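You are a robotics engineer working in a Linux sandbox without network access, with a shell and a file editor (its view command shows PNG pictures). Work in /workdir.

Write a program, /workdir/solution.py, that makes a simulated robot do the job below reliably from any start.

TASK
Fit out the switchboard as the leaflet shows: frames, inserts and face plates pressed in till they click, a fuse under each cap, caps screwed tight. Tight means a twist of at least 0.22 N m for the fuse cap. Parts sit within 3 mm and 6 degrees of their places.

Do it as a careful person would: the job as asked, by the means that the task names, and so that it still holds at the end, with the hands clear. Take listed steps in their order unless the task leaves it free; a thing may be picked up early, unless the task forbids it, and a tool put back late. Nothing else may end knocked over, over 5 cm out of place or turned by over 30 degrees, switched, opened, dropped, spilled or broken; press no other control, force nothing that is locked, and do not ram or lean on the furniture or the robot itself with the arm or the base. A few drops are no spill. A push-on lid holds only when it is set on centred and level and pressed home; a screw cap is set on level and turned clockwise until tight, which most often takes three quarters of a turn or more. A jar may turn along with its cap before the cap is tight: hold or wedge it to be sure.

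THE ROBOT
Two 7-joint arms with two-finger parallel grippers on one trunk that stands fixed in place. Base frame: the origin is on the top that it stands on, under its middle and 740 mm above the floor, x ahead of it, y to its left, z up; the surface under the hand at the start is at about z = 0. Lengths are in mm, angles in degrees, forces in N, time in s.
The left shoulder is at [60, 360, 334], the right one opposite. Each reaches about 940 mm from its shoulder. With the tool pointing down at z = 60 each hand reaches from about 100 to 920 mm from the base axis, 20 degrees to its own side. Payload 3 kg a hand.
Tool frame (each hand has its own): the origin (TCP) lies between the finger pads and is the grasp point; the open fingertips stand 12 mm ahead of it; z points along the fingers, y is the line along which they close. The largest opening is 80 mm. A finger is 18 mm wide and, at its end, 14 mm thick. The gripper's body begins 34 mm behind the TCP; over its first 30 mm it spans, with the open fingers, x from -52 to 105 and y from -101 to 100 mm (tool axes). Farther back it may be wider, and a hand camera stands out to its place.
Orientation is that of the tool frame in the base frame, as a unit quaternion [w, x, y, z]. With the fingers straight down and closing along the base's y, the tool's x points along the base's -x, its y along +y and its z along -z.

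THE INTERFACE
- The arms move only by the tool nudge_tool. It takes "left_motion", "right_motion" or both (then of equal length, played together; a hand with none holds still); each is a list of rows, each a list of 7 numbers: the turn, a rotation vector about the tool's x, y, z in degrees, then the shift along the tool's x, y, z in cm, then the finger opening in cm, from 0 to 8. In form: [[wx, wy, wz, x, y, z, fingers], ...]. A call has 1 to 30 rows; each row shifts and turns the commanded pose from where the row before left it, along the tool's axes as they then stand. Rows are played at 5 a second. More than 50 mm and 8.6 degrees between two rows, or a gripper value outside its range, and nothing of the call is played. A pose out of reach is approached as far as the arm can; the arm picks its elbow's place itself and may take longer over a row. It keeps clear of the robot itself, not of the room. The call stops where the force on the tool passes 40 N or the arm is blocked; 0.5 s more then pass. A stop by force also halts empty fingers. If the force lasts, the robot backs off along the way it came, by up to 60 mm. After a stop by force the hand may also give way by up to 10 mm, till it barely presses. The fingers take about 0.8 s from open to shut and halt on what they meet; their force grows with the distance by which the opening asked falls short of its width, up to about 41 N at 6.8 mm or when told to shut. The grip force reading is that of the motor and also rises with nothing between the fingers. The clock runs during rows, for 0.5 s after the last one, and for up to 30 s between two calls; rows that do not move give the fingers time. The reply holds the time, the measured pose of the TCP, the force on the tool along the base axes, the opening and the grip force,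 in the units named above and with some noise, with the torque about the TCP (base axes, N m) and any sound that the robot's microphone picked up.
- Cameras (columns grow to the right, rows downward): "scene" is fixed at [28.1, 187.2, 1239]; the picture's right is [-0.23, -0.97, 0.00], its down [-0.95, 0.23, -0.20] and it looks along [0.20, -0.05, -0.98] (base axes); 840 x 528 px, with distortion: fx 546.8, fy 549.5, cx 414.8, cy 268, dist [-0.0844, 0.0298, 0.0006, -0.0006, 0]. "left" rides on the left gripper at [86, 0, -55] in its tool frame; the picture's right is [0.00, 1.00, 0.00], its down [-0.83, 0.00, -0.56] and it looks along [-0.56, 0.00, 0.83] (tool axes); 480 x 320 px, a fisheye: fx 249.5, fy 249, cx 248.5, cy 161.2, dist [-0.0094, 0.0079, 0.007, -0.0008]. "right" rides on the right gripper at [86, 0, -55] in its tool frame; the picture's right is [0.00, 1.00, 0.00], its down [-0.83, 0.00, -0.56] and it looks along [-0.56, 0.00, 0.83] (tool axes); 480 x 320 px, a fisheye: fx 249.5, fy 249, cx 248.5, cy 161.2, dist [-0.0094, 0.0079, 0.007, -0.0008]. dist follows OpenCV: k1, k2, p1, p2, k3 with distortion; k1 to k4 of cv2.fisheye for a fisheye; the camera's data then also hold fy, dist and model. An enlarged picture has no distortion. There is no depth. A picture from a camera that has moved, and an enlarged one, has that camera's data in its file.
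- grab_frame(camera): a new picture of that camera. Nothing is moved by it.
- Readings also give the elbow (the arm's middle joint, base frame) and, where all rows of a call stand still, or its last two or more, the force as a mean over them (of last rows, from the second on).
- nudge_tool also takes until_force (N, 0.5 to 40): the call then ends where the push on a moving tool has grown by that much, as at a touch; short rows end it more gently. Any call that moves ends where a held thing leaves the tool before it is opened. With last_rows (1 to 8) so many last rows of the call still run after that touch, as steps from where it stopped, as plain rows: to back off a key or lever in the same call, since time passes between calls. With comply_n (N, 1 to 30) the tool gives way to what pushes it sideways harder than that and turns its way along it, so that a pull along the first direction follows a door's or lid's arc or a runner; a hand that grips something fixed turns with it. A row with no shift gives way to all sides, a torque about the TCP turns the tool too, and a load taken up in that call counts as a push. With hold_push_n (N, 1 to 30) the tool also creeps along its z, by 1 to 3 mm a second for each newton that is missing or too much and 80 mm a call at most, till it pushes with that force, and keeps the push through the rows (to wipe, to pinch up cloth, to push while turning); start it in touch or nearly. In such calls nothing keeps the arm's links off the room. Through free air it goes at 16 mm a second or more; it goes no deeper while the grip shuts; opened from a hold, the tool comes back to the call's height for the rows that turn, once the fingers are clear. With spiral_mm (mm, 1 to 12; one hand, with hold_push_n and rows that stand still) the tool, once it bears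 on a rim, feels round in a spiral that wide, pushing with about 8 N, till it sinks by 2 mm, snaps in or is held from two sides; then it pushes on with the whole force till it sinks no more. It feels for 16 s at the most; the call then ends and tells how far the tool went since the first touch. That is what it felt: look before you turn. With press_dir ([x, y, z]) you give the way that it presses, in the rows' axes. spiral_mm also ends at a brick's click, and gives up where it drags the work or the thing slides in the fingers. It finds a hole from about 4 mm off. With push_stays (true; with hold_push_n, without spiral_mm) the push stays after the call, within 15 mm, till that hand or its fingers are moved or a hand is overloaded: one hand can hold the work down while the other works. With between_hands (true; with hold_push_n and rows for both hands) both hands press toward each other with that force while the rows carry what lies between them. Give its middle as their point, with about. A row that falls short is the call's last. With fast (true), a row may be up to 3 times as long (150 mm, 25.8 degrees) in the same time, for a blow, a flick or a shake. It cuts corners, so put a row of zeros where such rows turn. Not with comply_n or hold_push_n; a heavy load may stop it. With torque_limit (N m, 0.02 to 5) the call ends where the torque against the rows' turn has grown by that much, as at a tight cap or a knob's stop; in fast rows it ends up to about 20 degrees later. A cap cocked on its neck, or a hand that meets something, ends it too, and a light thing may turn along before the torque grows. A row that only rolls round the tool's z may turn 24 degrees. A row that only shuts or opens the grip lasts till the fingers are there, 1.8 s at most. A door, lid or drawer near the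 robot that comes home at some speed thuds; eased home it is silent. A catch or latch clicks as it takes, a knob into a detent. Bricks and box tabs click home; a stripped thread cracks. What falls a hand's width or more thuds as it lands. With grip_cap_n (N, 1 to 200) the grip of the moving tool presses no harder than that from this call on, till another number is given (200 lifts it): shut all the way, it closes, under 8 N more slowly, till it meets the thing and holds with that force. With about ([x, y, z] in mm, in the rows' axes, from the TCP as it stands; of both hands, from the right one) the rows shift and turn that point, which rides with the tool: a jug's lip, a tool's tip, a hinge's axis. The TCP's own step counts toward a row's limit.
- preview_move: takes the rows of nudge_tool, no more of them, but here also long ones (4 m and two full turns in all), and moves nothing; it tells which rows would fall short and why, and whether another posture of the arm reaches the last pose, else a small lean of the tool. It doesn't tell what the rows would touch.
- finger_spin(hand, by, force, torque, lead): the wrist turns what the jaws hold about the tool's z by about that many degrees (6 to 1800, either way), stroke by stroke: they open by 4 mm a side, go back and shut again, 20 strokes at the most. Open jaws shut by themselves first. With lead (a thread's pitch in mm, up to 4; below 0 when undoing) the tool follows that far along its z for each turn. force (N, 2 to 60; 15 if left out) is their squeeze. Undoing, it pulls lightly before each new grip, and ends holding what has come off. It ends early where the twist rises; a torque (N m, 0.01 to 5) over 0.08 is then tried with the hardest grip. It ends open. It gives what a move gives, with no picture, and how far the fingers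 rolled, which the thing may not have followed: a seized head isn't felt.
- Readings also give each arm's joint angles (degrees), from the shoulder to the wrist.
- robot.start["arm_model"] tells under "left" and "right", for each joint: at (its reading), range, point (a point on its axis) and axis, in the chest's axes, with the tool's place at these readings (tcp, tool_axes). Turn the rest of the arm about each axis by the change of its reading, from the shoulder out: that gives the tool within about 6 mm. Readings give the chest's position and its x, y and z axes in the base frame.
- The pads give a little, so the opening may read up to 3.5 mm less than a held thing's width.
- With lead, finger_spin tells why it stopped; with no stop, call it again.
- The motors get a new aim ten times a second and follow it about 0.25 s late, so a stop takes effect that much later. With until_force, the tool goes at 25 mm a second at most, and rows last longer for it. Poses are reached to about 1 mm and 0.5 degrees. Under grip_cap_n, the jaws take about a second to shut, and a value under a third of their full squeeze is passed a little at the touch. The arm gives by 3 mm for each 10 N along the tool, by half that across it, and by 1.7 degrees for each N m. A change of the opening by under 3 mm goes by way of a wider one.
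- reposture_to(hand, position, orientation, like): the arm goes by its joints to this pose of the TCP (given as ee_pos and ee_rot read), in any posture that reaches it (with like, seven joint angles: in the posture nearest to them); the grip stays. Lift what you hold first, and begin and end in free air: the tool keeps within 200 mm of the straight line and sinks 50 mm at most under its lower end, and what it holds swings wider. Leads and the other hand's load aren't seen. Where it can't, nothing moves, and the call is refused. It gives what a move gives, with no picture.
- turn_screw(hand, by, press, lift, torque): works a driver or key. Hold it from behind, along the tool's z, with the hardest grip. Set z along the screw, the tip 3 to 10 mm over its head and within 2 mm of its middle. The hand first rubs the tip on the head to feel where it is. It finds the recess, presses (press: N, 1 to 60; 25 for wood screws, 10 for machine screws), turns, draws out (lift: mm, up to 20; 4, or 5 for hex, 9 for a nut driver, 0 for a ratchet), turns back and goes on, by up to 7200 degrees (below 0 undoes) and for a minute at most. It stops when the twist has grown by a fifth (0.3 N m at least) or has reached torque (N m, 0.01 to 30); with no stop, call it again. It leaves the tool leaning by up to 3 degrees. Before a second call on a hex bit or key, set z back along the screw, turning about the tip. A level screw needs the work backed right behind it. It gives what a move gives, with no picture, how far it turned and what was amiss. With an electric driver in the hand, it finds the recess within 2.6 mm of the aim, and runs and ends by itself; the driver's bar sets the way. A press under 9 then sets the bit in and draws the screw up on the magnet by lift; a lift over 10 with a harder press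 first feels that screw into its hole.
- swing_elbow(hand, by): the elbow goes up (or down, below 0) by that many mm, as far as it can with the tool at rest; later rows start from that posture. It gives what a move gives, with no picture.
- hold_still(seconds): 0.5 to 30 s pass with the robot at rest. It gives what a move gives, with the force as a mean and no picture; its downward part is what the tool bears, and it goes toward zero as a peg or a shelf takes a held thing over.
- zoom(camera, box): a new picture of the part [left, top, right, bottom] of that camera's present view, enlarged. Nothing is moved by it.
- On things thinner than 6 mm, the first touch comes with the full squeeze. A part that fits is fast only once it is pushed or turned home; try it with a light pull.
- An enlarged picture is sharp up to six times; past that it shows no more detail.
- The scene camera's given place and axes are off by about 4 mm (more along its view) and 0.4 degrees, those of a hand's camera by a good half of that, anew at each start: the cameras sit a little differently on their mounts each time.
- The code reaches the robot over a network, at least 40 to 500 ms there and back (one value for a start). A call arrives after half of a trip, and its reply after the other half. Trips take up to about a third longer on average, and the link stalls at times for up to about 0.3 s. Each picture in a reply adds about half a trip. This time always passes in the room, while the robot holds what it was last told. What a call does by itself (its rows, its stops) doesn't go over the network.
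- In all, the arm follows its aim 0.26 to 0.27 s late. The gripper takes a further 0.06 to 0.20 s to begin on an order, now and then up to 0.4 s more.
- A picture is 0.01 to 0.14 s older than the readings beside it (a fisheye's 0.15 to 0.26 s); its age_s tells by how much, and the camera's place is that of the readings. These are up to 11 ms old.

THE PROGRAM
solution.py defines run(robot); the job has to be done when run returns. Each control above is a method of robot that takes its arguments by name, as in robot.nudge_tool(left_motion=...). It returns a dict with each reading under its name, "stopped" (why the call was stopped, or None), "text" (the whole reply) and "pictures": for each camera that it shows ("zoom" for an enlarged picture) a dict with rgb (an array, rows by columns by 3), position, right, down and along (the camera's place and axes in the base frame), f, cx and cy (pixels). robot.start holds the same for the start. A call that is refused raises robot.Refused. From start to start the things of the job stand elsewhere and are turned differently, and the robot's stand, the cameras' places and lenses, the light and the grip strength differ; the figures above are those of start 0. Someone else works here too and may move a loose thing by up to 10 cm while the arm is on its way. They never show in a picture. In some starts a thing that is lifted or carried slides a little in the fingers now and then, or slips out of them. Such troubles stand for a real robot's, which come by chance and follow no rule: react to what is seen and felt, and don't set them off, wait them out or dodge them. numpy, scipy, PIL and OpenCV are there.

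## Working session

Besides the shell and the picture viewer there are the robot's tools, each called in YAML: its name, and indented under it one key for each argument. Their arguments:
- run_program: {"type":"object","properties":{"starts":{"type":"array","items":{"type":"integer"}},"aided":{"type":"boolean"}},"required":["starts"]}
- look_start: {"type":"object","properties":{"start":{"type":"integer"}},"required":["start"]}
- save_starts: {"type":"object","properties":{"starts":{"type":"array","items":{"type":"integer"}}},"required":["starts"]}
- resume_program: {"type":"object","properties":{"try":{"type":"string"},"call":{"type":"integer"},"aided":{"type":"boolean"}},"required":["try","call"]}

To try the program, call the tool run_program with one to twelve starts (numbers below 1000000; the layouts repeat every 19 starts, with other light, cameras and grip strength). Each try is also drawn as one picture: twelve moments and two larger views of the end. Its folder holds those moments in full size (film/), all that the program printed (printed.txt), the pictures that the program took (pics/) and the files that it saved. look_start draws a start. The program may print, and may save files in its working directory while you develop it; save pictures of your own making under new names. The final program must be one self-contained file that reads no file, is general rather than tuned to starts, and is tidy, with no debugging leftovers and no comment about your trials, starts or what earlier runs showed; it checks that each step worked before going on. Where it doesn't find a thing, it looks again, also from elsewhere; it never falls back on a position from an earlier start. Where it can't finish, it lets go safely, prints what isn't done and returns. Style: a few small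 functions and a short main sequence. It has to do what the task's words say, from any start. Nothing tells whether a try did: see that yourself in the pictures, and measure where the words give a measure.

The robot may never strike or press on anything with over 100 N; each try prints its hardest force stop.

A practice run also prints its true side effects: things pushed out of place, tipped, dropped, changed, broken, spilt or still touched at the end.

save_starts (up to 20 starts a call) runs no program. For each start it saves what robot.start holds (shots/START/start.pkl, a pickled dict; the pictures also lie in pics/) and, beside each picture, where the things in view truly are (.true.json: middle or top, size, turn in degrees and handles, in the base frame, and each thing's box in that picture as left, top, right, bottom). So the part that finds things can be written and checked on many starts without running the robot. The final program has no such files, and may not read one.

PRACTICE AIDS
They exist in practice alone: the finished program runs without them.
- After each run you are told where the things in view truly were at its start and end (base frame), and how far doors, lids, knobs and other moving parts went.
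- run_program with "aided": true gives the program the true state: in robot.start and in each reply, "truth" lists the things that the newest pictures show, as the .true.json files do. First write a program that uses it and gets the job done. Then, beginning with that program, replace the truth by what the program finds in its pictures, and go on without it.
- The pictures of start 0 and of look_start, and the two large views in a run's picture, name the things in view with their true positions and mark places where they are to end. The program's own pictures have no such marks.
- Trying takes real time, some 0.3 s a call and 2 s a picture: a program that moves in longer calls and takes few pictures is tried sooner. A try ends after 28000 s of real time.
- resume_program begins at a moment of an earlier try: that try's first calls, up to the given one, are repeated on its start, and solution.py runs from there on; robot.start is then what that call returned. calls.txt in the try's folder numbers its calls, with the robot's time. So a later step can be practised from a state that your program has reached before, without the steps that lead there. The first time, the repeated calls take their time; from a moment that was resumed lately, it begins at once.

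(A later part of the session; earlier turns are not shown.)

```bash
cd /workdir; cat dev/src/f_arm.py dev/src/g_looking.py
```

```text
# ---------------------------------------------------------------- moving an arm

TRAVEL_GAP = 14


class Arm:
    """One arm with its gripper and camera. While it works, the other one is parked."""

    def __init__(self, robot, side, room):
        self.robot, self.side, self.room, self.other = robot, side, room, None
        self.opening, self.load, self.camera_fix, self.wood, self.heard = 80., None, move(), None, ''
        self.read(robot.start)
        self.aim = self.tool

    def read(self, reply):
        w, x, y, z = reply[self.side + '_ee_rot']
        self.tool = move(*reply[self.side + '_ee_pos'], *Rotation.from_quat([x, y, z, w]).as_rotvec(degrees=True))
        self.joints = np.array(reply[self.side + '_joint angles'])
        self.width, self.force = reply[self.side + '_grip_width'], reply[self.side + '_contact_force']
        self.heard += ''.join(line for line in reply['text'].splitlines() if 'heard' in line)
        return reply

    @property
    def parked(self):
        return abs(self.joints - PARKED).max() < 15

    def neighbour(self):
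        """The other arm's hand and balls, as they will stand when this arm moves."""
        tool, balls = forward(self.other.side, PARKED if self.parked else self.other.joints)
        return Thing(hand(80), tool), balls

    def hand_gap(self, tools):
        """Least distance of the hand and its load from all else, at each of these tool poses."""
        points = cloud(hand(round(self.width)))
        points = apply(tools, points if self.load is None else np.vstack([points, self.load.points]))
        other_hand, other_balls = self.neighbour()
        gaps = [thing.distance(points) for thing in (*self.room, other_hand)]
        gaps.append((cdist(points.reshape(-1, 3), other_balls) - BALLS[:, 4] - 3).min(1).reshape(gaps[0].shape))
        return np.min([*gaps, 10 + (points[..., 2] - self.room.floor) / 3], (0, -1))

    def link_gap(self, q):
        """Least distance of the links from the room, the other arm and their own hand, for each posture."""
        tools, balls = forward(self.side, q)
        other_hand, other_balls = self.neighbour()
        radii, apart = BALLS[:, 4], lambda a, b: np.linalg.norm(a[..., None, :] - b[..., None, :, :], axis=-1)
        gaps = [thing.distance(balls, 100.) for thing in (*self.room.fixed, other_hand)]
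        room = np.min([*gaps, balls[..., 2] - 36, (apart(balls, other_balls) - radii - 3).min(-1)], 0) - radii
        wrist = apart(balls[:, 13:], balls[:, :7]) - radii[13:, None] - radii[:7]
        gripper = depth(hand(80), apply(inv(tools), balls[:, :13])) - radii[:13]
        return np.min([room[:, 4:].min(1), wrist.min((1, 2)), gripper.min(1)], 0)

    def reach(self, first, *later):
        """The easiest clear posture for a tool pose from which the later ones are reached too, as (cost, posture)."""
        q = postures(self.side, first)
        if len(q):
            gap = self.link_gap(q)
            cost = strain(q) + (30 - gap).clip(0) * .3 + np.linalg.norm(q - self.joints, axis=1) / 150
            for k in [k for k in np.argsort(cost) if gap[k] > 4][:24:4]:
                chain = [nearest(self.side, tool, q[k]) for tool in later]
                if all(c is not None and self.link_gap(c[None])[0] > 4 for c in chain):
                    return cost[k] + sum(strain(c) - strain(q[k]) for c in chain) / 2 + 2 * self.parked, q[k]
        return np.inf, None

    def travel_gap(self, q):
        return np.minimum(self.link_gap(q), self.hand_gap(forward(self.side, q)[0]))

    def route(self, goal):
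        """Postures that lead to the goal by straight, clear moves of the joints."""
        ends = np.array([self.joints, goal])
        raised = [nearest(self.side, move(x, 0, z) @ forward(self.side, q)[0], q)
                  for q in ends for x, z in ((0, 50), (0, 120), (0, 200), (60, 20), (100, 100))]
        random = np.random.default_rng(0)
        stray = random.permutation(np.linspace(*ends, 40)) * .7 + PARKED * .3 + random.normal(0, 22, (40, 7))
        nodes = np.array([*ends, *(q for q in raised if q is not None), PARKED, *stray.clip(LOW + 10, HIGH - 10)])
        need = self.travel_gap(nodes)
        keep = (need > TRAVEL_GAP) | (np.arange(len(nodes)) < 2)
        nodes, need = nodes[keep], need[keep].clip(None, TRAVEL_GAP + 3) - 3
        cost, tested = cdist(nodes, nodes) + 30, set()
        while True:
            length, before = shortest_path(cost, indices=1, return_predecessors=True)
            if np.isinf(length[0]):
                raise Trouble(f'no clear way for the {self.side} arm')
            path = [0]
            while path[-1] != 1:
                path.append(before[path[-1]])
            legs = [leg for leg in zip(path, path[1:]) if leg not in tested]
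            if not legs:
                return nodes[path]
            a, b = legs[0]
            tested.add((a, b))
            steps = int(abs(nodes[a] - nodes[b]).max() / 2.5) + 3
            if (self.travel_gap(np.linspace(nodes[a], nodes[b], steps)) < np.linspace(need[a], need[b], steps)).any():
                cost[a, b] = cost[b, a] = 0

    def travel(self, goal):
        """Go to a posture by a clear way."""
        if self.parked:
            self.other.park()
        path = self.route(goal)
        for a, b in zip(path, path[1:]):
            self.swing(a, b)

    def swing(self, a, b):
        """Move the joints straight from one posture to another, in halves if the leg is long or refused."""
        span = abs(b - a).max()
        if span < 15:
            self.go(forward(self.side, b)[0], b)
        elif span > 80 or not self.reposture(forward(self.side, b)[0], b):
            self.swing(a, (a + b) / 2)
            self.swing((a + b) / 2, b)

    def park(self):
        if not self.parked:
            self.travel(PARKED)

    def reposture(self, tool, like):
        """Go to a tool pose by the joints; False if the robot refuses."""
        x, y, z, w = Rotation.from_matrix(tool[:3, :3]).as_quat().tolist()
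        try:
            stopped = self.read(self.robot.reposture_to(
                hand=self.side, position=tool[:3, 3].tolist(), orientation=[w, x, y, z], like=like.tolist()))['stopped']
        except self.robot.Refused:
            return False
        self.aim = self.tool if stopped else tool
        self.check_load()
        if stopped:
            raise Trouble(f'the {self.side} arm was stopped: {stopped}')
        return True

    def go(self, tool, like=None):
        """Go to a tool pose nearby: by the joints, which is more exact, or else by rows."""
        if not self.reposture(tool, self.joints if like is None else like):
            if self.glide(tool, 8.) or np.linalg.norm(unmove(inv(self.tool) @ tool)) > 4:
                raise Trouble(f'the {self.side} arm fell short of a pose')

    def check_load(self):
        if self.load and self.width < 6:
            name, self.load = self.load.name, None
            self.room.trail.append(self.tool[:2, 3])
            self.grip(14)
            raise Trouble(f'the {name} slipped out of the fingers')

    def play(self, rows, **options):
        return self.read(self.robot.nudge_tool(**{self.side + '_motion': rows}, **options))

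    def glide(self, tool, step=20., **options):
        """Move straight to a tool pose by rows of at most step mm; True if the move was cut short."""
        change = unmove(inv(self.aim) @ tool)
        count = int(np.clip(np.ceil(max(np.linalg.norm(change[:3]) / step, np.linalg.norm(change[3:]) / 5)), 1, 30))
        poses = move(*np.linspace(0 * change, change, count + 1).T)
        rows = [[*row[3:], *row[:3] / 10, self.opening / 10] for row in map(unmove, inv(poses[:-1]) @ poses[1:])]
        stopped = self.play(np.array(rows).tolist(), **options)['stopped']
        self.aim = self.tool if stopped else tool
        self.check_load()
        return bool(stopped)

    def rise(self, height):
        self.glide(move(z=height) @ self.aim)

    def lower(self, level, force, step=1.):
        """Move down until the TCP is at this level or the hand meets this force; how far above the level it ends."""
        self.glide(move(z=level - self.aim[2, 3]) @ self.aim, step, until_force=force)
        return self.tool[2, 3] - level

    def feel(self):
        """Feel round for the way in, pressing lightly."""
        self.play(self.still(5), hold_push_n=8, spiral_mm=3)
        self.aim = self.tool
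        self.check_load()

    def still(self, count=1):
        return [[0, 0, 0, 0, 0, 0, self.opening / 10]] * count

    def grip(self, opening):
        opening = float(np.clip(opening, 0, 80))
        if opening != self.opening:
            self.opening = opening
            self.play(self.still())

    def look(self, points):
        """An enlarged picture of the part of the hand camera's view that holds these points."""
        ray = apply(inv(self.tool @ CAMERA), points)
        pixels = 249 * np.arccos(unit(ray)[:, 2:]) * unit(ray[:, :2]) + [248, 161]
        box = np.r_[(pixels.min(0) - 6).clip(0, [440, 280]), (pixels.max(0) + 6).clip(40, [480, 320])]
        data = self.robot.zoom(camera=self.side, box=box.astype(int).tolist())['pictures']['zoom']
        return Picture(data, self.camera_fix, Thing(hand(round(self.width))[:4], self.tool), self.wood)


# ---------------------------------------------------------------- looking round

def viewpoints(arm, x, y, height):
    """Postures from which the camera looks down on a point of the table, as (cost, posture)."""
    for lean, side in ((0, 0), *product((14, 28), range(0, 360, 60))):
        aside = move(x, y, rz=side) @ move(ry=lean) @ move(z=height, rz=-side)
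        rays = np.linspace(np.vstack([ring(x, y, 30), ring(x, y, height / 3)]), aside[:3, 3], 20)
        for heading in range(0, 360, 60):
            tool = aside @ move(rz=heading) @ DOWN @ move(ry=22) @ move(*-CAMERA[:3, 3])
            yield lean / 4, tool, rays


def look_down(arms, x, y, height, radius):
    """A picture of the table round a point, taken with the least effort and the least in the way; or None."""
    best = np.inf, None, None
    for arm in arms:
        for cost, tool, rays in viewpoints(arm, x, y, height):
            if cost + 2 < best[0] and arm.hand_gap(tool) > TRAVEL_GAP + 3:
                effort, q = arm.reach(tool)
                if cost + effort < best[0]:
                    balls = np.vstack([forward(arm.side, q)[1][:13], arm.neighbour()[1][:13]])
                    gaps = [thing.distance(rays) for thing in arm.room.fixed if thing is not arm.room.board]
                    gaps.append(cdist(rays.reshape(-1, 3), balls).min(1).reshape(gaps[0].shape) - 66)
                    best = min(best, (cost + effort + 25 * (np.min(gaps, (0, 1)) < 0).mean(), arm, q), key=lambda b: b[0])
    _, arm, q = best
    if arm is None:
        return None
    arm.travel(q)
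    return arm.look(ring(x, y, radius))


def calibrate(arm, board):
    """Learn how the camera sits on the hand, and just where the board is, from looks at it from all sides."""
    sights, seen = [], []
    for heading, y in ((20, -60), (90, 40), (160, 60), (225, -20), (290, -60)):
        tool = board.pose @ move(0, y, 170, rz=heading) @ DOWN
        q = arm.reach(tool)[1]
        if q is not None and arm.hand_gap(tool) > TRAVEL_GAP + 3:
            arm.travel(q)
            picture = arm.look(ring(*tool[:2, 3], 110, 50))
            pose, support = measure(picture, board, (), board.pose @ move(0, y, 50), (8, 8, 6, .5, .5, 1))
            if support > .45:
                sights.append(Sight(picture, Thing(BOARD, pose)))
                seen.append(pose)
    if len(seen) < 3:
        raise Trouble(f'the {arm.side} camera cannot make out the board')

    def misses(x):
        placed = board.pose @ move(x[6], x[7], rz=x[8])
        return np.concatenate([x / [4, 4, 4, .4, .4, .4, 9, 9, 1] * .2] + [
            (s.pixels(s.picture.said @ inv(move(*x[:6])) @ inv(s.picture.said) @ placed) - s.pixels(pose)).ravel()
            / s.scale / np.sqrt(len(s.points) / 4) for s, pose in zip(sights, seen)])

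    x = least_squares(misses, np.zeros(9), diff_step=None).x
    arm.camera_fix, board.pose = move(*x[:6]), board.pose @ move(x[6], x[7], rz=x[8])


def survey(arms, room):
    """Find the table, the board, the leaflet and the loose parts."""
    for arm in arms:
        arm.rise(100)
    for arm in arms:
        arm.park()
    overviews = [arm.look(ring(350, arm.tool[1, 3] * .6, 800)) for arm in arms]
    room.find_table(overviews)
    columns, views = np.linspace(*room.table[:, 1] + [200, -200], 4), []
    for arm, overview, (outer, inner) in zip(arms, overviews, (columns[:1:-1], columns[:2])):
        arm.wood = overview.wood
        for x, y in ((130, outer), (500, outer), (500, inner), (130, inner)):
            if picture := look_down([arm], x, y, 490, 260):
                views.append((arm, picture, x, y))
    for x, y in product((320, 650), np.linspace(columns[0], columns[-1], 3)):
        if room.find_furniture([view[1] for view in views]):
            break
        if picture := look_down(arms, x, y, 520, 300):
            views.append((arms[arms[0].parked], picture, x, y))
    else:
        raise Trouble('the board and the leaflet are not to be seen')
    for arm in arms[::-1]:
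        calibrate(arm, room.board)
    for arm, picture, x, y in views:
        picture.fix = arm.camera_fix
        room.update(picture, x, y, 270)


def find(arms, room, name, cost):
    """A loose part of this name, freshly seen from above; of several, that of the least cost."""
    places = [np.array(p) for p in product((0, 220, 440, 660), np.linspace(*room.table[:, 1] + [130, -130], 6))]
    for _ in range(len(places)):
        known = min((p for p in room.loose if p.name == name), key=cost, default=None)
        if known:
            (x, y), height = known.middle[:2], 350
            room.trail.append(known.middle[:2])
        else:
            places.sort(key=lambda place: -cdist([place], room.trail[-3:] or [FOOT[:2] * [1, -1]]).min())
            (x, y), height = places.pop(), 420
        picture = look_down(arms, x, y, height, height / 2)
        seen = room.update(picture, x, y, height / 2) if picture else []
        if known in room.loose:
            room.loose.remove(known)
        seen = [p for p in seen if p.name == name and np.linalg.norm(p.middle[:2] - [x, y]) < 40]
        if seen:
            return min(seen, key=cost)
    print(f'no {name} is to be seen')
```

```bash
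cd /workdir; cat dev/src/h_handling.py dev/src/i_job.py; cat dev/tail.py
```

```text
# ---------------------------------------------------------------- taking parts and setting them down

HOVER = 55
# For each kind: the width between the fingers and the pose of their tips on the part. It is fitted with the first.
GRIPS = {'frame': ((28.3, move(z=2.3, rz=90)), (56, move(z=2.3))),
         'insert': ((45, move(z=12)), (23.3, move(z=12, rz=90))),
         'plate': ((74, move(z=2.3)), (23.4, move(48.3, 0, 2.3, rz=90)), (14, move(0, 30, 2.3))),
         'fuse': ((12, move(z=23.5)), (36, move(z=18, rx=90))),
         'cap': ((34, move(z=12)),)}


class Grasp(NamedTuple):
    cost: float
    tool: np.ndarray
    width: float
    ready: bool
    opening: float = 80.
    hover: float = HOVER
    arm: Arm = None
    posture: np.ndarray = None


def turns(part):
    """The turns that leave a part as it is."""
    return range(0, 360, 15 if part.round else 180)


def fitting_grip(part):
    """The tool's pose on a part that is ready to be fitted."""
    return GRIPS[part.kind][0][1] @ DOWN @ move(z=-TIP)


def grasps(part):
    """Ways to take a part, the cheapest first. One that is not ready means setting it down and taking it again."""
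    found = []
    for k, (width, tips) in enumerate(GRIPS[part.kind]):
        slides = (0, -4, 4, -18, 18, -32, 32)[:7 if width > 50 else 3]
        turn, flip, slide, tilt = np.array(list(product(turns(part), (0, 180), slides, range(-60, 61, 15)))).T
        local = move(rz=turn) @ tips @ DOWN @ move(rz=flip) @ move(slide, ry=tilt) @ move(z=-TIP)
        tools = part.pose @ local
        tools[:, 2, 3] += (2.3 - apply(tools, bounds(hand(width)[:2]))[..., 2].min(1)).clip(0)
        ready = (k == 0) & (tilt == 0) & (slide == 0)
        lean = np.degrees(np.arccos(-tools[:, 2, 2].clip(-1, 1)))
        cost = 12 * ~ready + 12 * (local[:, 2, 2] > -.49) + 3 * k + (lean + abs(tilt)) / 12 + np.sqrt(abs(slide)) / 2
        usable = (abs(tools[:, 2, 1]) < .05) & (lean < 61) & ((flip == 0) | (k > 0))
        found += [Grasp(cost[i], tools[i], width, ready[i]) for i in np.flatnonzero(usable)]
    return sorted(found, key=lambda grasp: grasp.cost)


def upright_cost(arm, part, pose):
    """The cost for an arm of having a part at this pose in the fitting grip."""
    return plan_delivery(arm, replace(part, pose=inv(fitting_grip(part))), pose, turns(part)[::1 + 2 * part.round])[0]


def plan_grasp(arms, room, part, seat):
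    """The best way for either arm to take a part that is bound for a seat."""
    best, delivery = Grasp(np.inf, None, 0, False), [min(upright_cost(arm, part, seat), 25) for arm in arms]
    for grasp in grasps(part):
        if grasp.cost + min(delivery) + 2 > best.cost:
            break
        openings = {min(80, round(grasp.width + spare)) for spare in (6, 12)}
        gap, opening = max((room.gap(Thing(hand(opening), grasp.tool)), opening) for opening in openings)
        if gap < 1.2:
            continue
        risk = 2 * max(3 - gap, 0) + 7 * sum(np.linalg.norm(unmove(inv(m) @ grasp.tool)) < 25 for m in room.mishaps)
        for hover, (arm, onward) in product((HOVER, HOVER / 2), zip(arms, delivery)):
            cost, above = grasp.cost + risk + 3 * (hover < HOVER) + (onward if grasp.ready else min(delivery)), move(z=hover) @ grasp.tool
            if cost + 2 < best.cost and room.gap(Thing(hand(opening), above)) > 4:
                effort, posture = arm.reach(above, grasp.tool)
                if cost + effort < best.cost:
                    best = grasp._replace(cost=cost + effort, opening=opening, hover=hover, arm=arm, posture=posture)
    if best.arm is None:
        raise Trouble(f'the {part.name} cannot be reached')
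    return best


def plan_delivery(arm, load, target, headings):
    """How an arm best brings a load to a pose, as (cost, posture above it, the pose turned by one of the headings)."""
    best = np.inf, None, None
    for heading in headings:
        pose = move(*target[:3, 3], rz=heading) @ move(*-target[:3, 3]) @ target
        tool = pose @ inv(load.pose)
        if arm.room.gap(Thing(hand(80)[4:], tool)) > 2:
            best = min(best, (*arm.reach(move(z=HOVER) @ tool, tool), pose), key=lambda b: b[0])
    return best


def pick(room, part, grasp):
    """Look at a part closely, take it and lift it."""
    arm, name = grasp.arm, part.name
    arm.grip(grasp.opening)
    arm.travel(grasp.posture)
    picture = arm.look(np.vstack([part.corners, ring(*part.middle[:2], 45)]))
    pose, support = measure(picture, part, [room.board, *room.loose], *slack(part, 7, 8))
    if support < .4:
        raise Trouble(f'the {name} is not where it was seen')
    tool, part.pose = pose @ inv(part.pose) @ grasp.tool, pose
    part.colour = part.colour.merge(colour_of(picture, part))
    if part.name != name:
        raise Trouble(f'what looked like a {name} is a {part.name}')
    room.mishaps.append(tool)
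    arm.go(move(z=min(grasp.hover, 40)) @ tool)
    if arm.lower(tool[2, 3] + 1, 5, 4) > 2:
        raise Trouble(f'something is in the way of the {name}')
    arm.go(tool)
    arm.grip(0)
    if abs(arm.width + 1 - grasp.width) > 3:
        arm.grip(grasp.opening)
        raise Trouble(f'the {name} is not between the fingers')
    room.loose.remove(part)
    x, _, z = (inv(arm.tool) @ tool)[:3, 3]
    arm.load = replace(part, pose=move(x, 0, z) @ inv(tool) @ pose)
    arm.rise(grasp.hover)
    room.mishaps.pop()


def study(arm, target):
    """See whether the load has slid in the fingers; returns the picture, which shows the target too, and the load."""
    held = replace(arm.load, pose=arm.tool @ arm.load.pose)
    picture = arm.look(np.vstack([held.corners, replace(held, pose=target).corners, ring(*target[:2, 3], 45, 50)]))
    for span, most in (((3, .3, 0, .1, .1, .3), 2.5), ((.1, .3, 10, .1, 12, .3), 10), ((12, .3, 12, .5, 40, .5), 30)):
        pose, support = measure(picture, held, (), arm.tool @ move(z=5), span)
        if support > .5 and np.linalg.norm(apply(pose, cloud(held.shape)) - held.points, axis=1).mean() < most:
            if span[2]:
                arm.load.pose, held.pose = inv(arm.tool) @ pose, pose
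            return picture, held
    raise Trouble(f'it is not clear how the {held.name} sits in the fingers')


def let_go(arm):
    part, arm.load = replace(arm.load, pose=arm.tool @ arm.load.pose), None
    arm.grip(arm.width + 8)
    return part


def set_down(arm, room, seat):
    """Put the load on a free piece of the table, upright if the grip allows, where it is easily taken to a seat."""
    load, rests = arm.load, [rest.pose for rest in RESTS if rest.kind == arm.load.kind]
    rest = rests[0] if load.pose[2, 2] < -.45 else rests[-1]
    fitter = min((arm, arm.other), key=lambda a: upright_cost(a, load, seat))
    spots = np.array(list(product(range(160, 660, 40), np.arange(*room.table[:, 1] + [100, -100], 40), [3])))
    free = np.min([*(part.distance(spots, 200.) - 30 - bounds(load.shape)[-1, 0] for part in room.loose),
                   *(thing.distance(spots + [0, 0, 40], 200.) - 25 - bounds(load.shape)[-1, 0] for thing in room.fixed)], 0)
    away = [np.linalg.norm(spots - apply(MIRROR[a.side], FOOT[None]), axis=1) for a in (arm, fitter)]
    order = np.argsort(np.max(np.abs(np.subtract(away, 520)), 0) - 2 * free.clip(None, 40) - 20 * free.clip(None, 0))
    best = np.inf, None, None
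    for n, ((x, y, _), heading) in enumerate(product(spots[order[:30]], (90, 0, 45, 135))):
        if best[0] < 10 + n / 3:
            break
        cost, posture, target = plan_delivery(arm, load, move(x, y) @ rest, (heading, heading + 180))
        if cost < best[0]:
            cost += min(upright_cost(fitter, load, move(x, y, rz=heading)), 50)
            best = min(best, (cost, posture, target), key=lambda b: b[0])
    _, posture, target = best
    if posture is None:
        raise Trouble(f'there is no room to put the {arm.load.name} down')
    arm.travel(posture)
    with suppress(Trouble):
        study(arm, target)
    tool = target @ inv(arm.load.pose)
    arm.go(move(z=HOVER - 15) @ tool)
    arm.lower(tool[2, 3] + 5, 4, 4)
    arm.lower(tool[2, 3] - 3, 3)
    room.loose.append(let_go(arm))
    arm.rise(HOVER)


# ---------------------------------------------------------------- the job

class Fit(NamedTuple):
    """How high a part rests when it misses the way in; then the opening and the height on it for pressing it."""
    stuck: float
    opening: float = 0.
    top: float = 0.


FITS = {'frame': Fit(6.3, 12, 11), 'insert': Fit(15, 30, 25), 'plate': Fit(5.7, 52, 9), 'fuse': Fit(22), 'cap': Fit(11.5)}
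INSERTS = (('socket', 'socket', 'socket'), ('switch', 'pilot lamp', 'switch'), ('blank', 'bell push', 'blank'))
STEPS = (*((f'{colour} frame', move(0, y, 44)) for colour, y in zip(('black', 'grey', 'green'), BOXES)),
         *((name, move(x, y, 39)) for names, y in zip(INSERTS, BOXES) for name, x in zip(names, SLOTS)),
         *(('plate', move(0, y, 52)) for y in sorted(BOXES, key=abs, reverse=True)),
         *(('fuse', move(x, y, 24)) for x, y in HOLDERS),
         *(('cap', move(x, y, 34)) for x, y in HOLDERS))


def aim_at(arm, room, seat):
    """The seat as it is seen from above it, together with the load."""
    picture, held = study(arm, seat)
    things = [room.board, *(part for part in room.fitted if np.linalg.norm(part.middle - seat[:3, 3]) < 110)]
    sights = [Sight(picture, thing, [held, *things]) for thing in things]
    poses, sights = zip(*((thing.pose, sight) for thing, sight in zip(things, sights) if len(sight.points)))
    return settle(sights, poses, move(*seat[:3, 3]), (1.5, 1.5, .05, .05, .05, .3)) @ seat


def put_in(arm, room, seat):
    """Lower the load into its seat as far as the fingers can follow; returns the seat as it was seen."""
    stuck = FITS[arm.load.kind].stuck
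    _, posture, seat = plan_delivery(arm, arm.load, seat, turns(arm.load)[::1 + 2 * arm.load.round])
    if posture is None:
        raise Trouble(f'the {arm.side} arm cannot bring the {arm.load.name} to its place')
    arm.travel(posture)
    for _ in range(3):
        arm.go(move(z=stuck + 20) @ seat @ inv(arm.load.pose))
        seen = aim_at(arm, room, seat)
        tool, fingers = seen @ inv(arm.load.pose), hand(round(arm.width + 4))
        lowest = next((z for z in np.arange(0, stuck + 3, .5) if room.gap(Thing(fingers, move(z=z) @ tool)) > 0), None)
        if lowest is None:
            break
        arm.go(move(z=max(stuck, lowest) + 2.5) @ tool)
        arm.heard = ''
        if lowest < stuck - 2:
            arm.go(move(z=stuck - 2) @ tool)
            if arm.force[2] > 3:
                arm.feel()
        if arm.lower(tool[2, 3] + lowest - 4, 8, 1.5) < max(stuck - lowest + 1.5, 5.5):
            return seen
        arm.rise(stuck + 10)
    raise Trouble(f'the {arm.load.name} does not go in')


def press_home(arm, part):
    """Press a part down with the finger tips until it has clicked."""
    fit, grip = FITS[part.kind], fitting_grip(part)
    tools = [part.pose @ move(z=fit.top + TIP - grip[2, 3], rz=turn) @ grip for turn in turns(part)]
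    tool = min(tools, key=lambda tool: np.linalg.norm(tool - arm.tool))
    arm.rise(tool[2, 3] + fit.stuck + 4 - arm.tool[2, 3])
    arm.grip(fit.opening)
    arm.go(move(z=fit.stuck + 2) @ tool)
    if arm.lower(tool[2, 3] - 3, 6, 1.5) - 3 > fit.stuck - 1.5:
        arm.feel()
    for force in (15, 30):
        if 'snap' not in arm.heard:
            arm.lower(tool[2, 3] - force / 3 - 2, force)
    if 'snap' not in arm.heard:
        raise Trouble(f'the {part.name} did not click')


def screw_tight(arm, cap):
    """Turn a cap until it is tight, which it has to be low on its neck."""
    for _ in range(3):
        reply = arm.read(arm.robot.finger_spin(hand=arm.side, by=1800, force=20, torque=.32, lead=2))
        arm.opening, arm.aim = arm.width, arm.tool
        if 'rose to the torque' in (reply['stopped'] or ''):
            return
    raise Trouble('the cap does not get tight')


def install(arm, room, seat):
    """Fit the load to the board."""
    part = replace(arm.load, pose=put_in(arm, room, seat))
    if part.kind == 'cap':
        arm.load = None
        screw_tight(arm, part)
    else:
        let_go(arm)
        if not part.round and 'snap' not in arm.heard:
            press_home(arm, part)
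    arm.rise(HOVER)
    pose, support = measure(arm.look(ring(*seat[:2, 3], 65, 60)), part, room.fitted, *slack(part, 4, 4))
    if support < .4 or np.linalg.norm(pose - part.pose) > 2.5:
        raise Trouble(f'the {part.name} does not sit in its place')
    room.fitted.append(replace(part, pose=seat))


def do_step(arms, room, name, seat):
    """Fetch a part and fit it, beginning anew where that goes wrong."""
    for _ in range(10):
        try:
            free_hands(arms, room, seat)
            part = find(arms, room, name, lambda p: np.linalg.norm(p.middle - seat[:3, 3]) + 2000 * max(.5 - p.score, 0))
            if part is None:
                break
            grasp = plan_grasp(arms, room, part, seat)
            pick(room, part, grasp)
            if grasp.ready:
                return install(grasp.arm, room, seat)
        except Trouble as why:
            print(f'{why}; trying again')
    raise Trouble(f'the {name} could not be fitted')


def free_hands(arms, room, seat):
    """Lift the hands off the work and put down what they hold."""
    for arm in arms:
        if arm.hand_gap(arm.tool) < 8:
            arm.rise(HOVER)
        if arm.load:
            set_down(arm, room, seat)


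def run(robot):
    room, steps = Room(), list(STEPS)
    left, right = arms = Arm(robot, 'left', room), Arm(robot, 'right', room)
    left.other, right.other = right, left
    try:
        survey(arms, room)
        while steps:
            name, seat = steps[0]
            do_step(arms, room, name, room.board.pose @ seat)
            steps.pop(0)
    except Trouble as why:
        print(f'Stopped: {why}. Not fitted: {", ".join(name for name, _ in steps)}.')
    with suppress(Trouble):
        free_hands(arms, room, room.board and room.board.pose)
        for arm in arms:
            arm.park()


# ================================================================ DEV TAIL
import time as _time, pickle as _pickle, traceback as _tb
np.set_printoptions(precision=2, suppress=True, linewidth=200)
_S = dict(t=0, n=0, k=0, arms=None, room=None, log=[])
def _log(*a):
    _S['log'].append(f"[{_S['n']:3d} {_S['t']:6.1f}] " + ' '.join(str(x) for x in a))
    open('log.txt', 'w').write('\n'.join(_S['log']) + '\n')
class _Robot:
    def __init__(s, r): s.r = r; s.start = r.start; s.Refused = r.Refused
    def __getattr__(s, name):
        def call(**k):
            try: r = getattr(s.r, name)(**k)
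            except s.r.Refused as e:
                _log('REFUSED', name, e, [a.joints for a in _S['arms'] if a.side == k.get('hand')], np.array(k.get('like', [])), np.array(k.get('position', []))); raise
            _S['n'] += 1; _S['t'] = r.get('time_s', _S['t'])
            side = k.get('hand') or ('left' if 'left_motion' in k else 'right')
            extra = [l for l in r['text'].split('\n') if l and not l.startswith(('left_', 'right_', 'left joint', 'right joint', 'chest', 'time_s', 'head', 'stops so', 'stopped'))]
            if name != 'zoom' and (r['stopped'] or extra or k.get('until_force') or _S.get('ref') is not None and r[side + '_ee_pos'][2] < _S['ref'][2] + 26):
                _log('   ', name[:6], side[0], *(f'{a[:6]}={b}' for a, b in k.items() if a in ('until_force', 'spiral_mm', 'by')), *(['rel', (r[side + '_ee_pos'] - _S['ref']).round(1)] if _S.get('ref') is not None else [r[side + '_ee_pos']]), 'F', r[side + '_contact_force'], 'w', r[side + '_grip_width'], (r['stopped'] or '').replace('the force on the tool', 'F').replace('stopped in row', 'row').replace(f' ({side} hand)', '')[:34], *[e[:150].replace(f'the {side} tool went since the first touch', 'went') for e in extra])
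            return r
        return call
def _overlay(tag, picture, pairs):
    im = cv2.resize(picture.rgb, None, fx=2, fy=2).clip(0, 255).astype('u1')[..., ::-1].copy()
    for sight, pose, col in pairs:
        for u in sight.pixels(pose): cv2.circle(im, tuple(((u + .5) * 2 * 16 - 8).round().astype(int).tolist()), 20, col, -1, cv2.LINE_AA, 4)
    _S['k'] += 1; cv2.imwrite(f"o{_S['n']:03d}_{_S['k']}_{tag}.jpg", im)
def _wrap(name):
    def deco(f):
        inner = globals()[name]; globals()[name] = lambda *a, **k: f(inner, *a, **k)
    return deco
@_wrap('measure')
def _(f, picture, thing, others, pivot, span):
    pose, sup = f(picture, thing, others, pivot, span)
    if thing.shape is not BOARD: _log('  measure', getattr(thing, 'name', 'board'), unmove(inv(pivot) @ pose @ inv(thing.pose) @ pivot), 'sup %.2f' % sup)
    s = Sight(picture, Thing(thing.shape, pose), others)
    if len(s.points): _overlay(getattr(thing, 'kind', 'board'), picture, [(s, pose, (0, 255, 255))])
    return pose, sup
@_wrap('colour_of')
def _(f, picture, part):
    c = f(picture, part)
    if c.groove is not None and part.kind == 'insert': _log('  colour', np.array(c))
    return c
@_wrap('aim_at')
def _(f, arm, room, seat):
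    seen = f(arm, room, seat); _S['ref'] = (seen @ inv(arm.load.pose))[:3, 3]; _log('  seat', unmove(inv(seat) @ seen), 'level %.1f' % _S['ref'][2]); return seen
@_wrap('settle')
def _(f, sights, poses, pivot, spread):
    m = f(sights, poses, pivot, spread)
    if spread[2] == .05: _overlay('seat', sights[0].picture, [(s, m @ p, (255, 0, 255)) for s, p in zip(sights, poses)])
    return m
@_wrap('calibrate')
def _(f, arm, board):
    f(arm, board); _log('calibrated', arm.side, unmove(arm.camera_fix), unmove(board.pose))
@_wrap('survey')
def _(f, arms, room):
    _S['arms'], _S['room'] = arms, room
    if arms[0].robot.start['time_s'] > 0:
        d = _pickle.load(open('/workdir/resume.pkl', 'rb')); _S['n'] = d['n']
        room.fixed[3:] = [Thing(tuple(Prism(*q) for q in s), p) for s, p in d['fixed'][3:]]; room.board = room.fixed[5]; room.board.shape = BOARD
        room.table, room.floor, room.trail = d['table'], d['floor'], d['trail']
        room.loose, room.fitted = ([Part(SHAPES[k], p, k, s, Colour(*c)) for k, p, s, c in d[key]] for key in ('loose', 'fitted'))
        for a, v in zip(arms, d['arms']): a.camera_fix, a.wood, a.opening = v
        _S['skip'] = len(room.fitted)
    else: f(arms, room)
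    _log('survey', [(p.name, p.middle[:2].round().tolist(), round(float(p.score), 2)) for p in room.loose])
@_wrap('look_down')
def _(f, arms, x, y, h, r):
    p = f(arms, x, y, h, r); _log('  look', round(x), round(y), None if p is None else p.pose[:3, 3].round()); return p
@_wrap('find')
def _(f, arms, room, name, cost):
    _S['ref'] = None; p = f(arms, room, name, cost); p and _log('found', p.name, unmove(p.pose).round(1), 'score %.2f' % p.score, np.array(p.colour, float)); return p
@_wrap('plan_grasp')
def _(f, *a):
    g = f(*a); _log('  grasp', g.arm.side, 'cost %.0f' % g.cost, 'w', g.width, g.opening, 'ready' if g.ready else 'STAGE', 'z', g.tool[:3, 2], 'hover', g.hover, g.posture.round()); return g
@_wrap('set_down')
def _(f, arm, room, seat):
    f(arm, room, seat); _log('  set down', unmove(room.loose[-1].pose).round(1))
@_wrap('do_step')
def _(f, arms, room, name, seat):
    if _S.get('skip'): _S['skip'] -= 1; return
    _log('STEP', name, unmove(seat)[:3].round(1))
    plain = lambda ps: [(p.kind, p.pose, p.score, tuple(p.colour)) for p in ps]
    _pickle.dump(dict(n=_S['n'], t=_S['t'], fixed=[([tuple(q) for q in t.shape], t.pose) for t in room.fixed], table=room.table, floor=room.floor, loose=plain(room.loose), fitted=plain(room.fitted),
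        trail=room.trail, arms=[(a.camera_fix, a.wood, a.opening) for a in arms]), open(f'state{len(room.fitted):02d}.pkl', 'wb'))
    f(arms, room, name, seat)
_print = print
def print(*a): _log('PRINT', *a); _print(f"[{_S['n']} {_S['t']:.0f}]", *a)
@_wrap('run')
def _(f, robot):
    t = _time.time()
    try: f(_Robot(robot))
    except Exception: _log(_tb.format_exc()); raise
    _print('fitted', len(_S['room'].fitted), 'calls', _S['n'], 'sim', _S['t'], 'real', round(_time.time() - t), 'cpu', round(_time.process_time()))
```

```bash
cd /workdir; cat dev/log dev/res dev/exp dev/exphead.py dev/lib.py; dev/log 028_start5 488 530
```

```text
#!/bin/bash
# log RUN FROM TO [grep -v pattern]
cat /workdir/runs/$1*/log.txt | awk -F'[][]' -v a=$2 -v b=$3 '{split($2,c," "); if (c[1]>=a && c[1]<=b) print}' | grep -Ev "${4:-  look}" | sed -E 's/ +/ /g; s/\[ /[/g; s/ \]/]/g; s/^\[([0-9]+) [0-9.]+\]/\1/' | cut -c1-190
#!/bin/bash
# res RUN STEP : prepare resume
cp /workdir/runs/$1*/state$2.pkl /workdir/resume.pkl; python -c "
import pickle; d=pickle.load(open('/workdir/resume.pkl','rb')); print(d['n'],d['t'])"
#!/bin/bash
cd /workdir; cat dev/src/[a-i]_*.py dev/tail.py dev/exphead.py $1 > solution.py; python -c "import solution" && wc -l solution.py

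def setup(robot):
    robot = _Robot(robot); room = Room()
    left, right = arms = Arm(robot, 'left', room), Arm(robot, 'right', room)
    left.other, right.other = right, left
    survey(arms, room); _S['skip'] = 0
    return robot, room, arms
import sys,time,pickle,os; sys.path.insert(0,'/workdir/dev')
from data import *
def load(*names): return ''.join(open(glob.glob(f'/workdir/dev/src/{n}_*')[0]).read() for n in names)
def pic(G,f,wood=None,opening=80,fix=None):
    d=raw(f); move=G['move']; said=move(*d['position']); said[:3,:3]=np.stack([d['right'],d['down'],d['along']],1)
    cam=move(86,0,-55,ry=-34.2)@move(rz=90)
    return G['Picture'](d,move() if fix is None else fix,G['Thing'](G['hand'](opening)[:4],said@np.linalg.inv(cam)),wood)
def picfile(run, call):
    d=glob.glob(f'/workdir/runs/{run}*')[0]
    calls=[int(l.split()[0]) for l in open(d+'/calls.txt') if 'zoom' in l]; files=sorted(glob.glob(d+'/pics/*_zoom.png'),key=lambda f:int(os.path.basename(f).split('_')[0]))
    return dict(zip(calls[::-1],files[::-1]))[call]
488 set down [360. -74.6 0.1 -0. 0.1 -89.8]
490 found plate [360. -72.6 0. 0. 0. 90.] score 0.89 [-0.31 -0.1 0.51 0.65 0.72]
490 grasp right cost 7 w 74 80 ready z [-0. 0. -1.] hover 55 [39. 12. 4. 153. -3. 15. -44.]
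495 measure plate [0.94 -1.54 0. 0. 0. 1.15] sup 0.88
497 nudge_ r until_=5 [361.4, -74.1, 15.4] F [-0.3, 0.0, 0.0] w 79.9 
504 measure plate [0.67 -0.17 0. 0.04 -0.01 -0.18] sup 0.71
504 seat [0.64 -0.07 0.1 0.01 0.01 0.73] level 66.5
505 repost r rel [-0.7 0.8 8.4] F [0.5, -1.1, 0.5] w 73.6 
506 repost r rel [0.5 0.8 5.9] F [0.0, -1.0, 3.4] w 73.6 
507 nudge_ r spiral=3 rel [2.6 -0.5 3.2] F [-1.0, -0.1, -0.3] w 73.6 row 5: it sank and bears again, or went: [2.4, -0.9, -2.4]
508 nudge_ r until_=8 rel [2.2 -0.4 3.2] F [-0.6, 0.1, 0.0] w 73.6 row 4: F changed by as much as was
509 nudge_ r rel [2.1 -0.1 19.4] F [-0.6, -1.0, 0.0] w 73.6 
510 repost r rel [0.5 -0. 25.3] F [0.3, -0.5, -0.2] w 73.6 
511 measure plate [1.36 -0.25 0. 0.01 -0.03 0.17] sup 0.56
511 seat [0.38 0.06 0.03 0.04 0.01 0.87] level 66.4
512 repost r rel [-0. -0.5 8.4] F [-0.6, 0.4, -0.4] w 73.6 
513 repost r rel [0.2 -0.1 3.8] F [-0.2, -0.8, 0.3] w 73.6 
514 nudge_ r until_=8 rel [0.3 -0.1 3.7] F [0.3, -0.8, 0.5] w 73.6 row 4: F changed by as much as was
515 nudge_ r rel [-0.1 0.4 19.3] F [0.4, 0.7, -1.2] w 73.6 
516 repost r rel [-0.1 0.6 25.5] F [0.1, 0.5, 0.0] w 73.6 
517 measure plate [1.46 0.05 0. 0. -0.03 0.17] sup 0.54
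517 seat [0.32 0.15 0.04 0.04 0.01 0.75] level 66.4
518 repost r rel [-0.3 -0.1 8.7] F [0.1, -0.4, -0.8] w 73.6 
519 repost r rel [-0.1 -0.1 4.3] F [0.3, 0.4, -0.5] w 73.6 
520 nudge_ r until_=8 rel [-0.3 -0.2 3.6] F [0.1, 0.1, -0.5] w 73.6 row 5: F changed by as much as was
521 nudge_ r rel [-0.6 -0.7 18.4] F [0.7, -1.1, -1.6] w 73.6 
521 PRINT the plate does not go in; trying again
524 repost r rel [219.5 -562.8 2.5] F [-0.1, 0.3, -0.5] w 73.6 
525 measure plate [1.03 -0.21 0. 0. -0.01 0.23] sup 0.59
526 repost r rel [219.4 -563.9 -11.8] F [0.5, 0.0, 0.2] w 73.6 
527 nudge_ r until_=4 rel [219.3 -563.3 -47.2] F [-0.6, 0.0, 0.2] w 73.6 
528 nudge_ r until_=3 rel [219. -564.7 -49.6] F [-0.2, 0.4, -0.9] w 73.6 row 4: F changed by as much as was
529 nudge_ r rel [219.2 -564.2 -49.6] F [-0.8, 0.0, -0.4] w 80.0 
530 nudge_ r rel [218.7 -563.4 5.7] F [-0.1, 1.1, 0.3] w 80.0 
530 set down [559.5 -236.3 2.4 -0. 0. 90.]
```

View /workdir/start0/pics/000_scene.png

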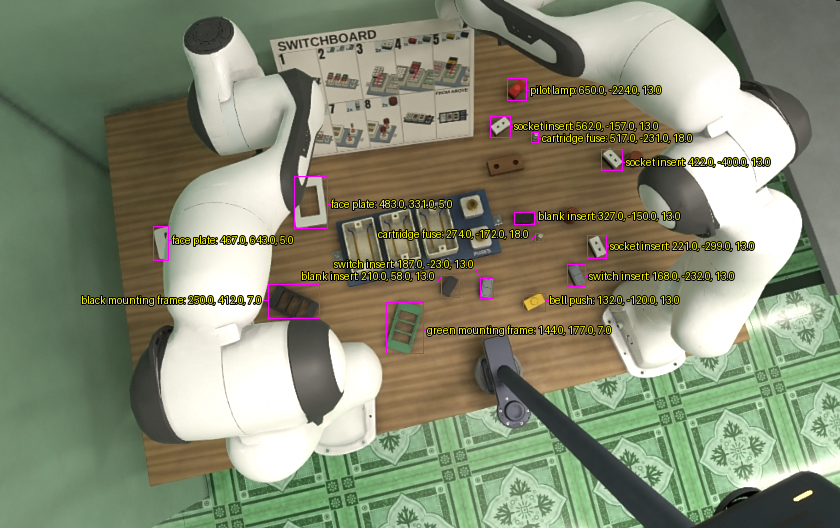

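```bash
cd /workdir; dev/log 028_start5 531 580; ls runs/028_start5 | grep -E "^o(50|51|55|56|57)" 
```

```text
533 found plate [433. 727. 0. 0. 0. 60.8] score 0.86 [-0.3 -0.1 0.66 0.7 nan]
533 grasp left cost 19 w 74 80 STAGE z [-0. 0. -1.] hover 55 [-35. 24. -9. 131. 9. 25. 10.]
535 measure plate [-1.05 1.47 -0. -0. 0. -0.3] sup 0.89
537 nudge_ l until_=5 [433.9, 731.3, 15.6] F [-0.3, 0.5, 0.8] w 80.0 
543 measure plate [1.36 0.03 0. -0.03 -0.04 0.05] sup 0.76
545 nudge_ l until_=4 [320.2, -79.8, 19.9] F [0.1, -0.3, -0.9] w 73.6 
546 nudge_ l until_=3 [319.8, -80.1, 14.7] F [1.4, 0.0, -0.2] w 73.6 row 8: F changed by as much as was
548 set down [319.8 -75.8 -0. -0.1 -0.1 -90.]
550 found plate [319.8 -73.8 0. 0. 0. 90.] score 0.89 [-0.31 -0.09 0.5 0.74 0.81]
550 grasp right cost 7 w 74 80 ready z [-0. 0. -1.] hover 55 [42. 9. 5. 158. -4. 13. -40.]
554 measure plate [0.44 -1.32 0. 0. -0. 1.14] sup 0.88
556 nudge_ r until_=5 [320.6, -74.8, 15.2] F [0.8, -0.8, 0.1] w 80.0 
563 measure plate [0.15 -0.1 0. 0.01 0.06 -0.05] sup 0.68
563 seat [0.43 0.21 0.09 0.02 0.01 0.72] level 66.5
564 repost r rel [0.5 -0.2 8.4] F [0.1, 0.0, -0.1] w 73.4 
565 repost r rel [-0. 0.4 5.3] F [-0.8, -0.2, 3.7] w 73.4 
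566 nudge_ r spiral=3 rel [-0.6 -0.6 -0.1] F [-0.6, 0.0, 0.5] w 73.4 row 5: it sank and bears again, or went: [-0.8, -1.2, -5.5]
567 nudge_ r until_=8 rel [-0.4 -0.1 -0.1] F [-0.8, -2.2, 5.8] w 73.4 
568 nudge_ r rel [-0.5 -0.2 -0.2] F [-0.6, -0.4, 0.4] w 80.0 
569 nudge_ r rel [-0.9 -0.5 11.9] F [-0.6, 0.2, 0.7] w 80.0 
570 nudge_ r rel [-0.7 -0.6 13.1] F [-0.5, -0.4, -0.3] w 51.9 
571 repost r rel [-0.5 -0.6 14.3] F [0.0, -0.4, 0.0] w 51.9 
572 nudge_ r until_=6 rel [-0.8 -0. 7.3] F [-0.8, 0.6, 0.9] w 51.9 row 8: F changed by as much as was
573 nudge_ r until_=15 rel [-0.7 0.1 7.2] F [-0.2, -0.1, 0.7] w 52.0 row 8: F changed by as much as was
574 nudge_ r until_=30 rel [-0.2 1.4 7.1] F [-2.7, -8.2, 18.5] w 52.1 
574 PRINT the plate did not click; trying again
578 found plate [399.8 -235.5 0. 0. 0. 90.8] score 0.89 [-0.31 -0.08 0.65 0.64 0.57]
578 grasp right cost 4 w 74 80 ready z [-0. -0. -1.] hover 55 [17. 7. 3. 162. -2. 11. -70.]
o504_73_plate.jpg
o504_74_seat.jpg
o511_75_plate.jpg
o511_76_seat.jpg
o517_77_plate.jpg
o517_78_seat.jpg
o554_82_plate.jpg
o563_83_plate.jpg
o563_84_seat.jpg
```

```bash
cd /workdir; grep -n "STEP plate" runs/028_start8/log.txt; grep -n "heard\|sound" runs/028_start8/log.txt | tail -5; tail -30 runs/028_start8/printed.txt
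```

```text
213:[383  699.4] STEP plate [338.5 328.1  52. ]
151:[284  536.1]     nudge_ r until_=6 rel [ 0.6  0.8 13.9] F [0.1, -0.5, -0.4] w 30.1 row 14: F changed by as much as wa heard: snap
166:[310  580.8]     nudge_ r until_=6 rel [-0.2  0.4 13.3] F [0.0, -0.1, 1.8] w 29.9 row 14: F changed by as much as wa heard: snap
181:[334  619.4]     nudge_ r until_=6 rel [ 0.2  0.3 13. ] F [0.6, 0.1, 0.3] w 30.5 row 14: F changed by as much as wa heard: snap
196:[357  657.8]     nudge_ r until_=6 rel [ 1.1  0.2 13.6] F [0.0, -0.3, 1.2] w 30.1 row 14: F changed by as much as wa heard: snap
211:[381  697.8]     nudge_ r until_=6 rel [-1.1 -0.4 13. ] F [0.9, -0.3, 0.9] w 30.2 row 14: F changed by as much as wa heard: snap
[60 138] the black frame is not where it was seen; trying again
[468 865] the plate did not click; trying again
[505 962] the plate does not go in; trying again
[546 1064] the plate does not go in; trying again
[588 1158] the plate does not go in; trying again
[630 1242] the plate does not go in; trying again
[672 1336] the plate does not go in; trying again
[714 1428] the plate does not go in; trying again
[714 1428] Stopped: the plate could not be fitted. Not fitted: plate, plate, plate, fuse, fuse, cap, cap.
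fitted 12 calls 724 sim 1447.7 real 1191 cpu 113
```

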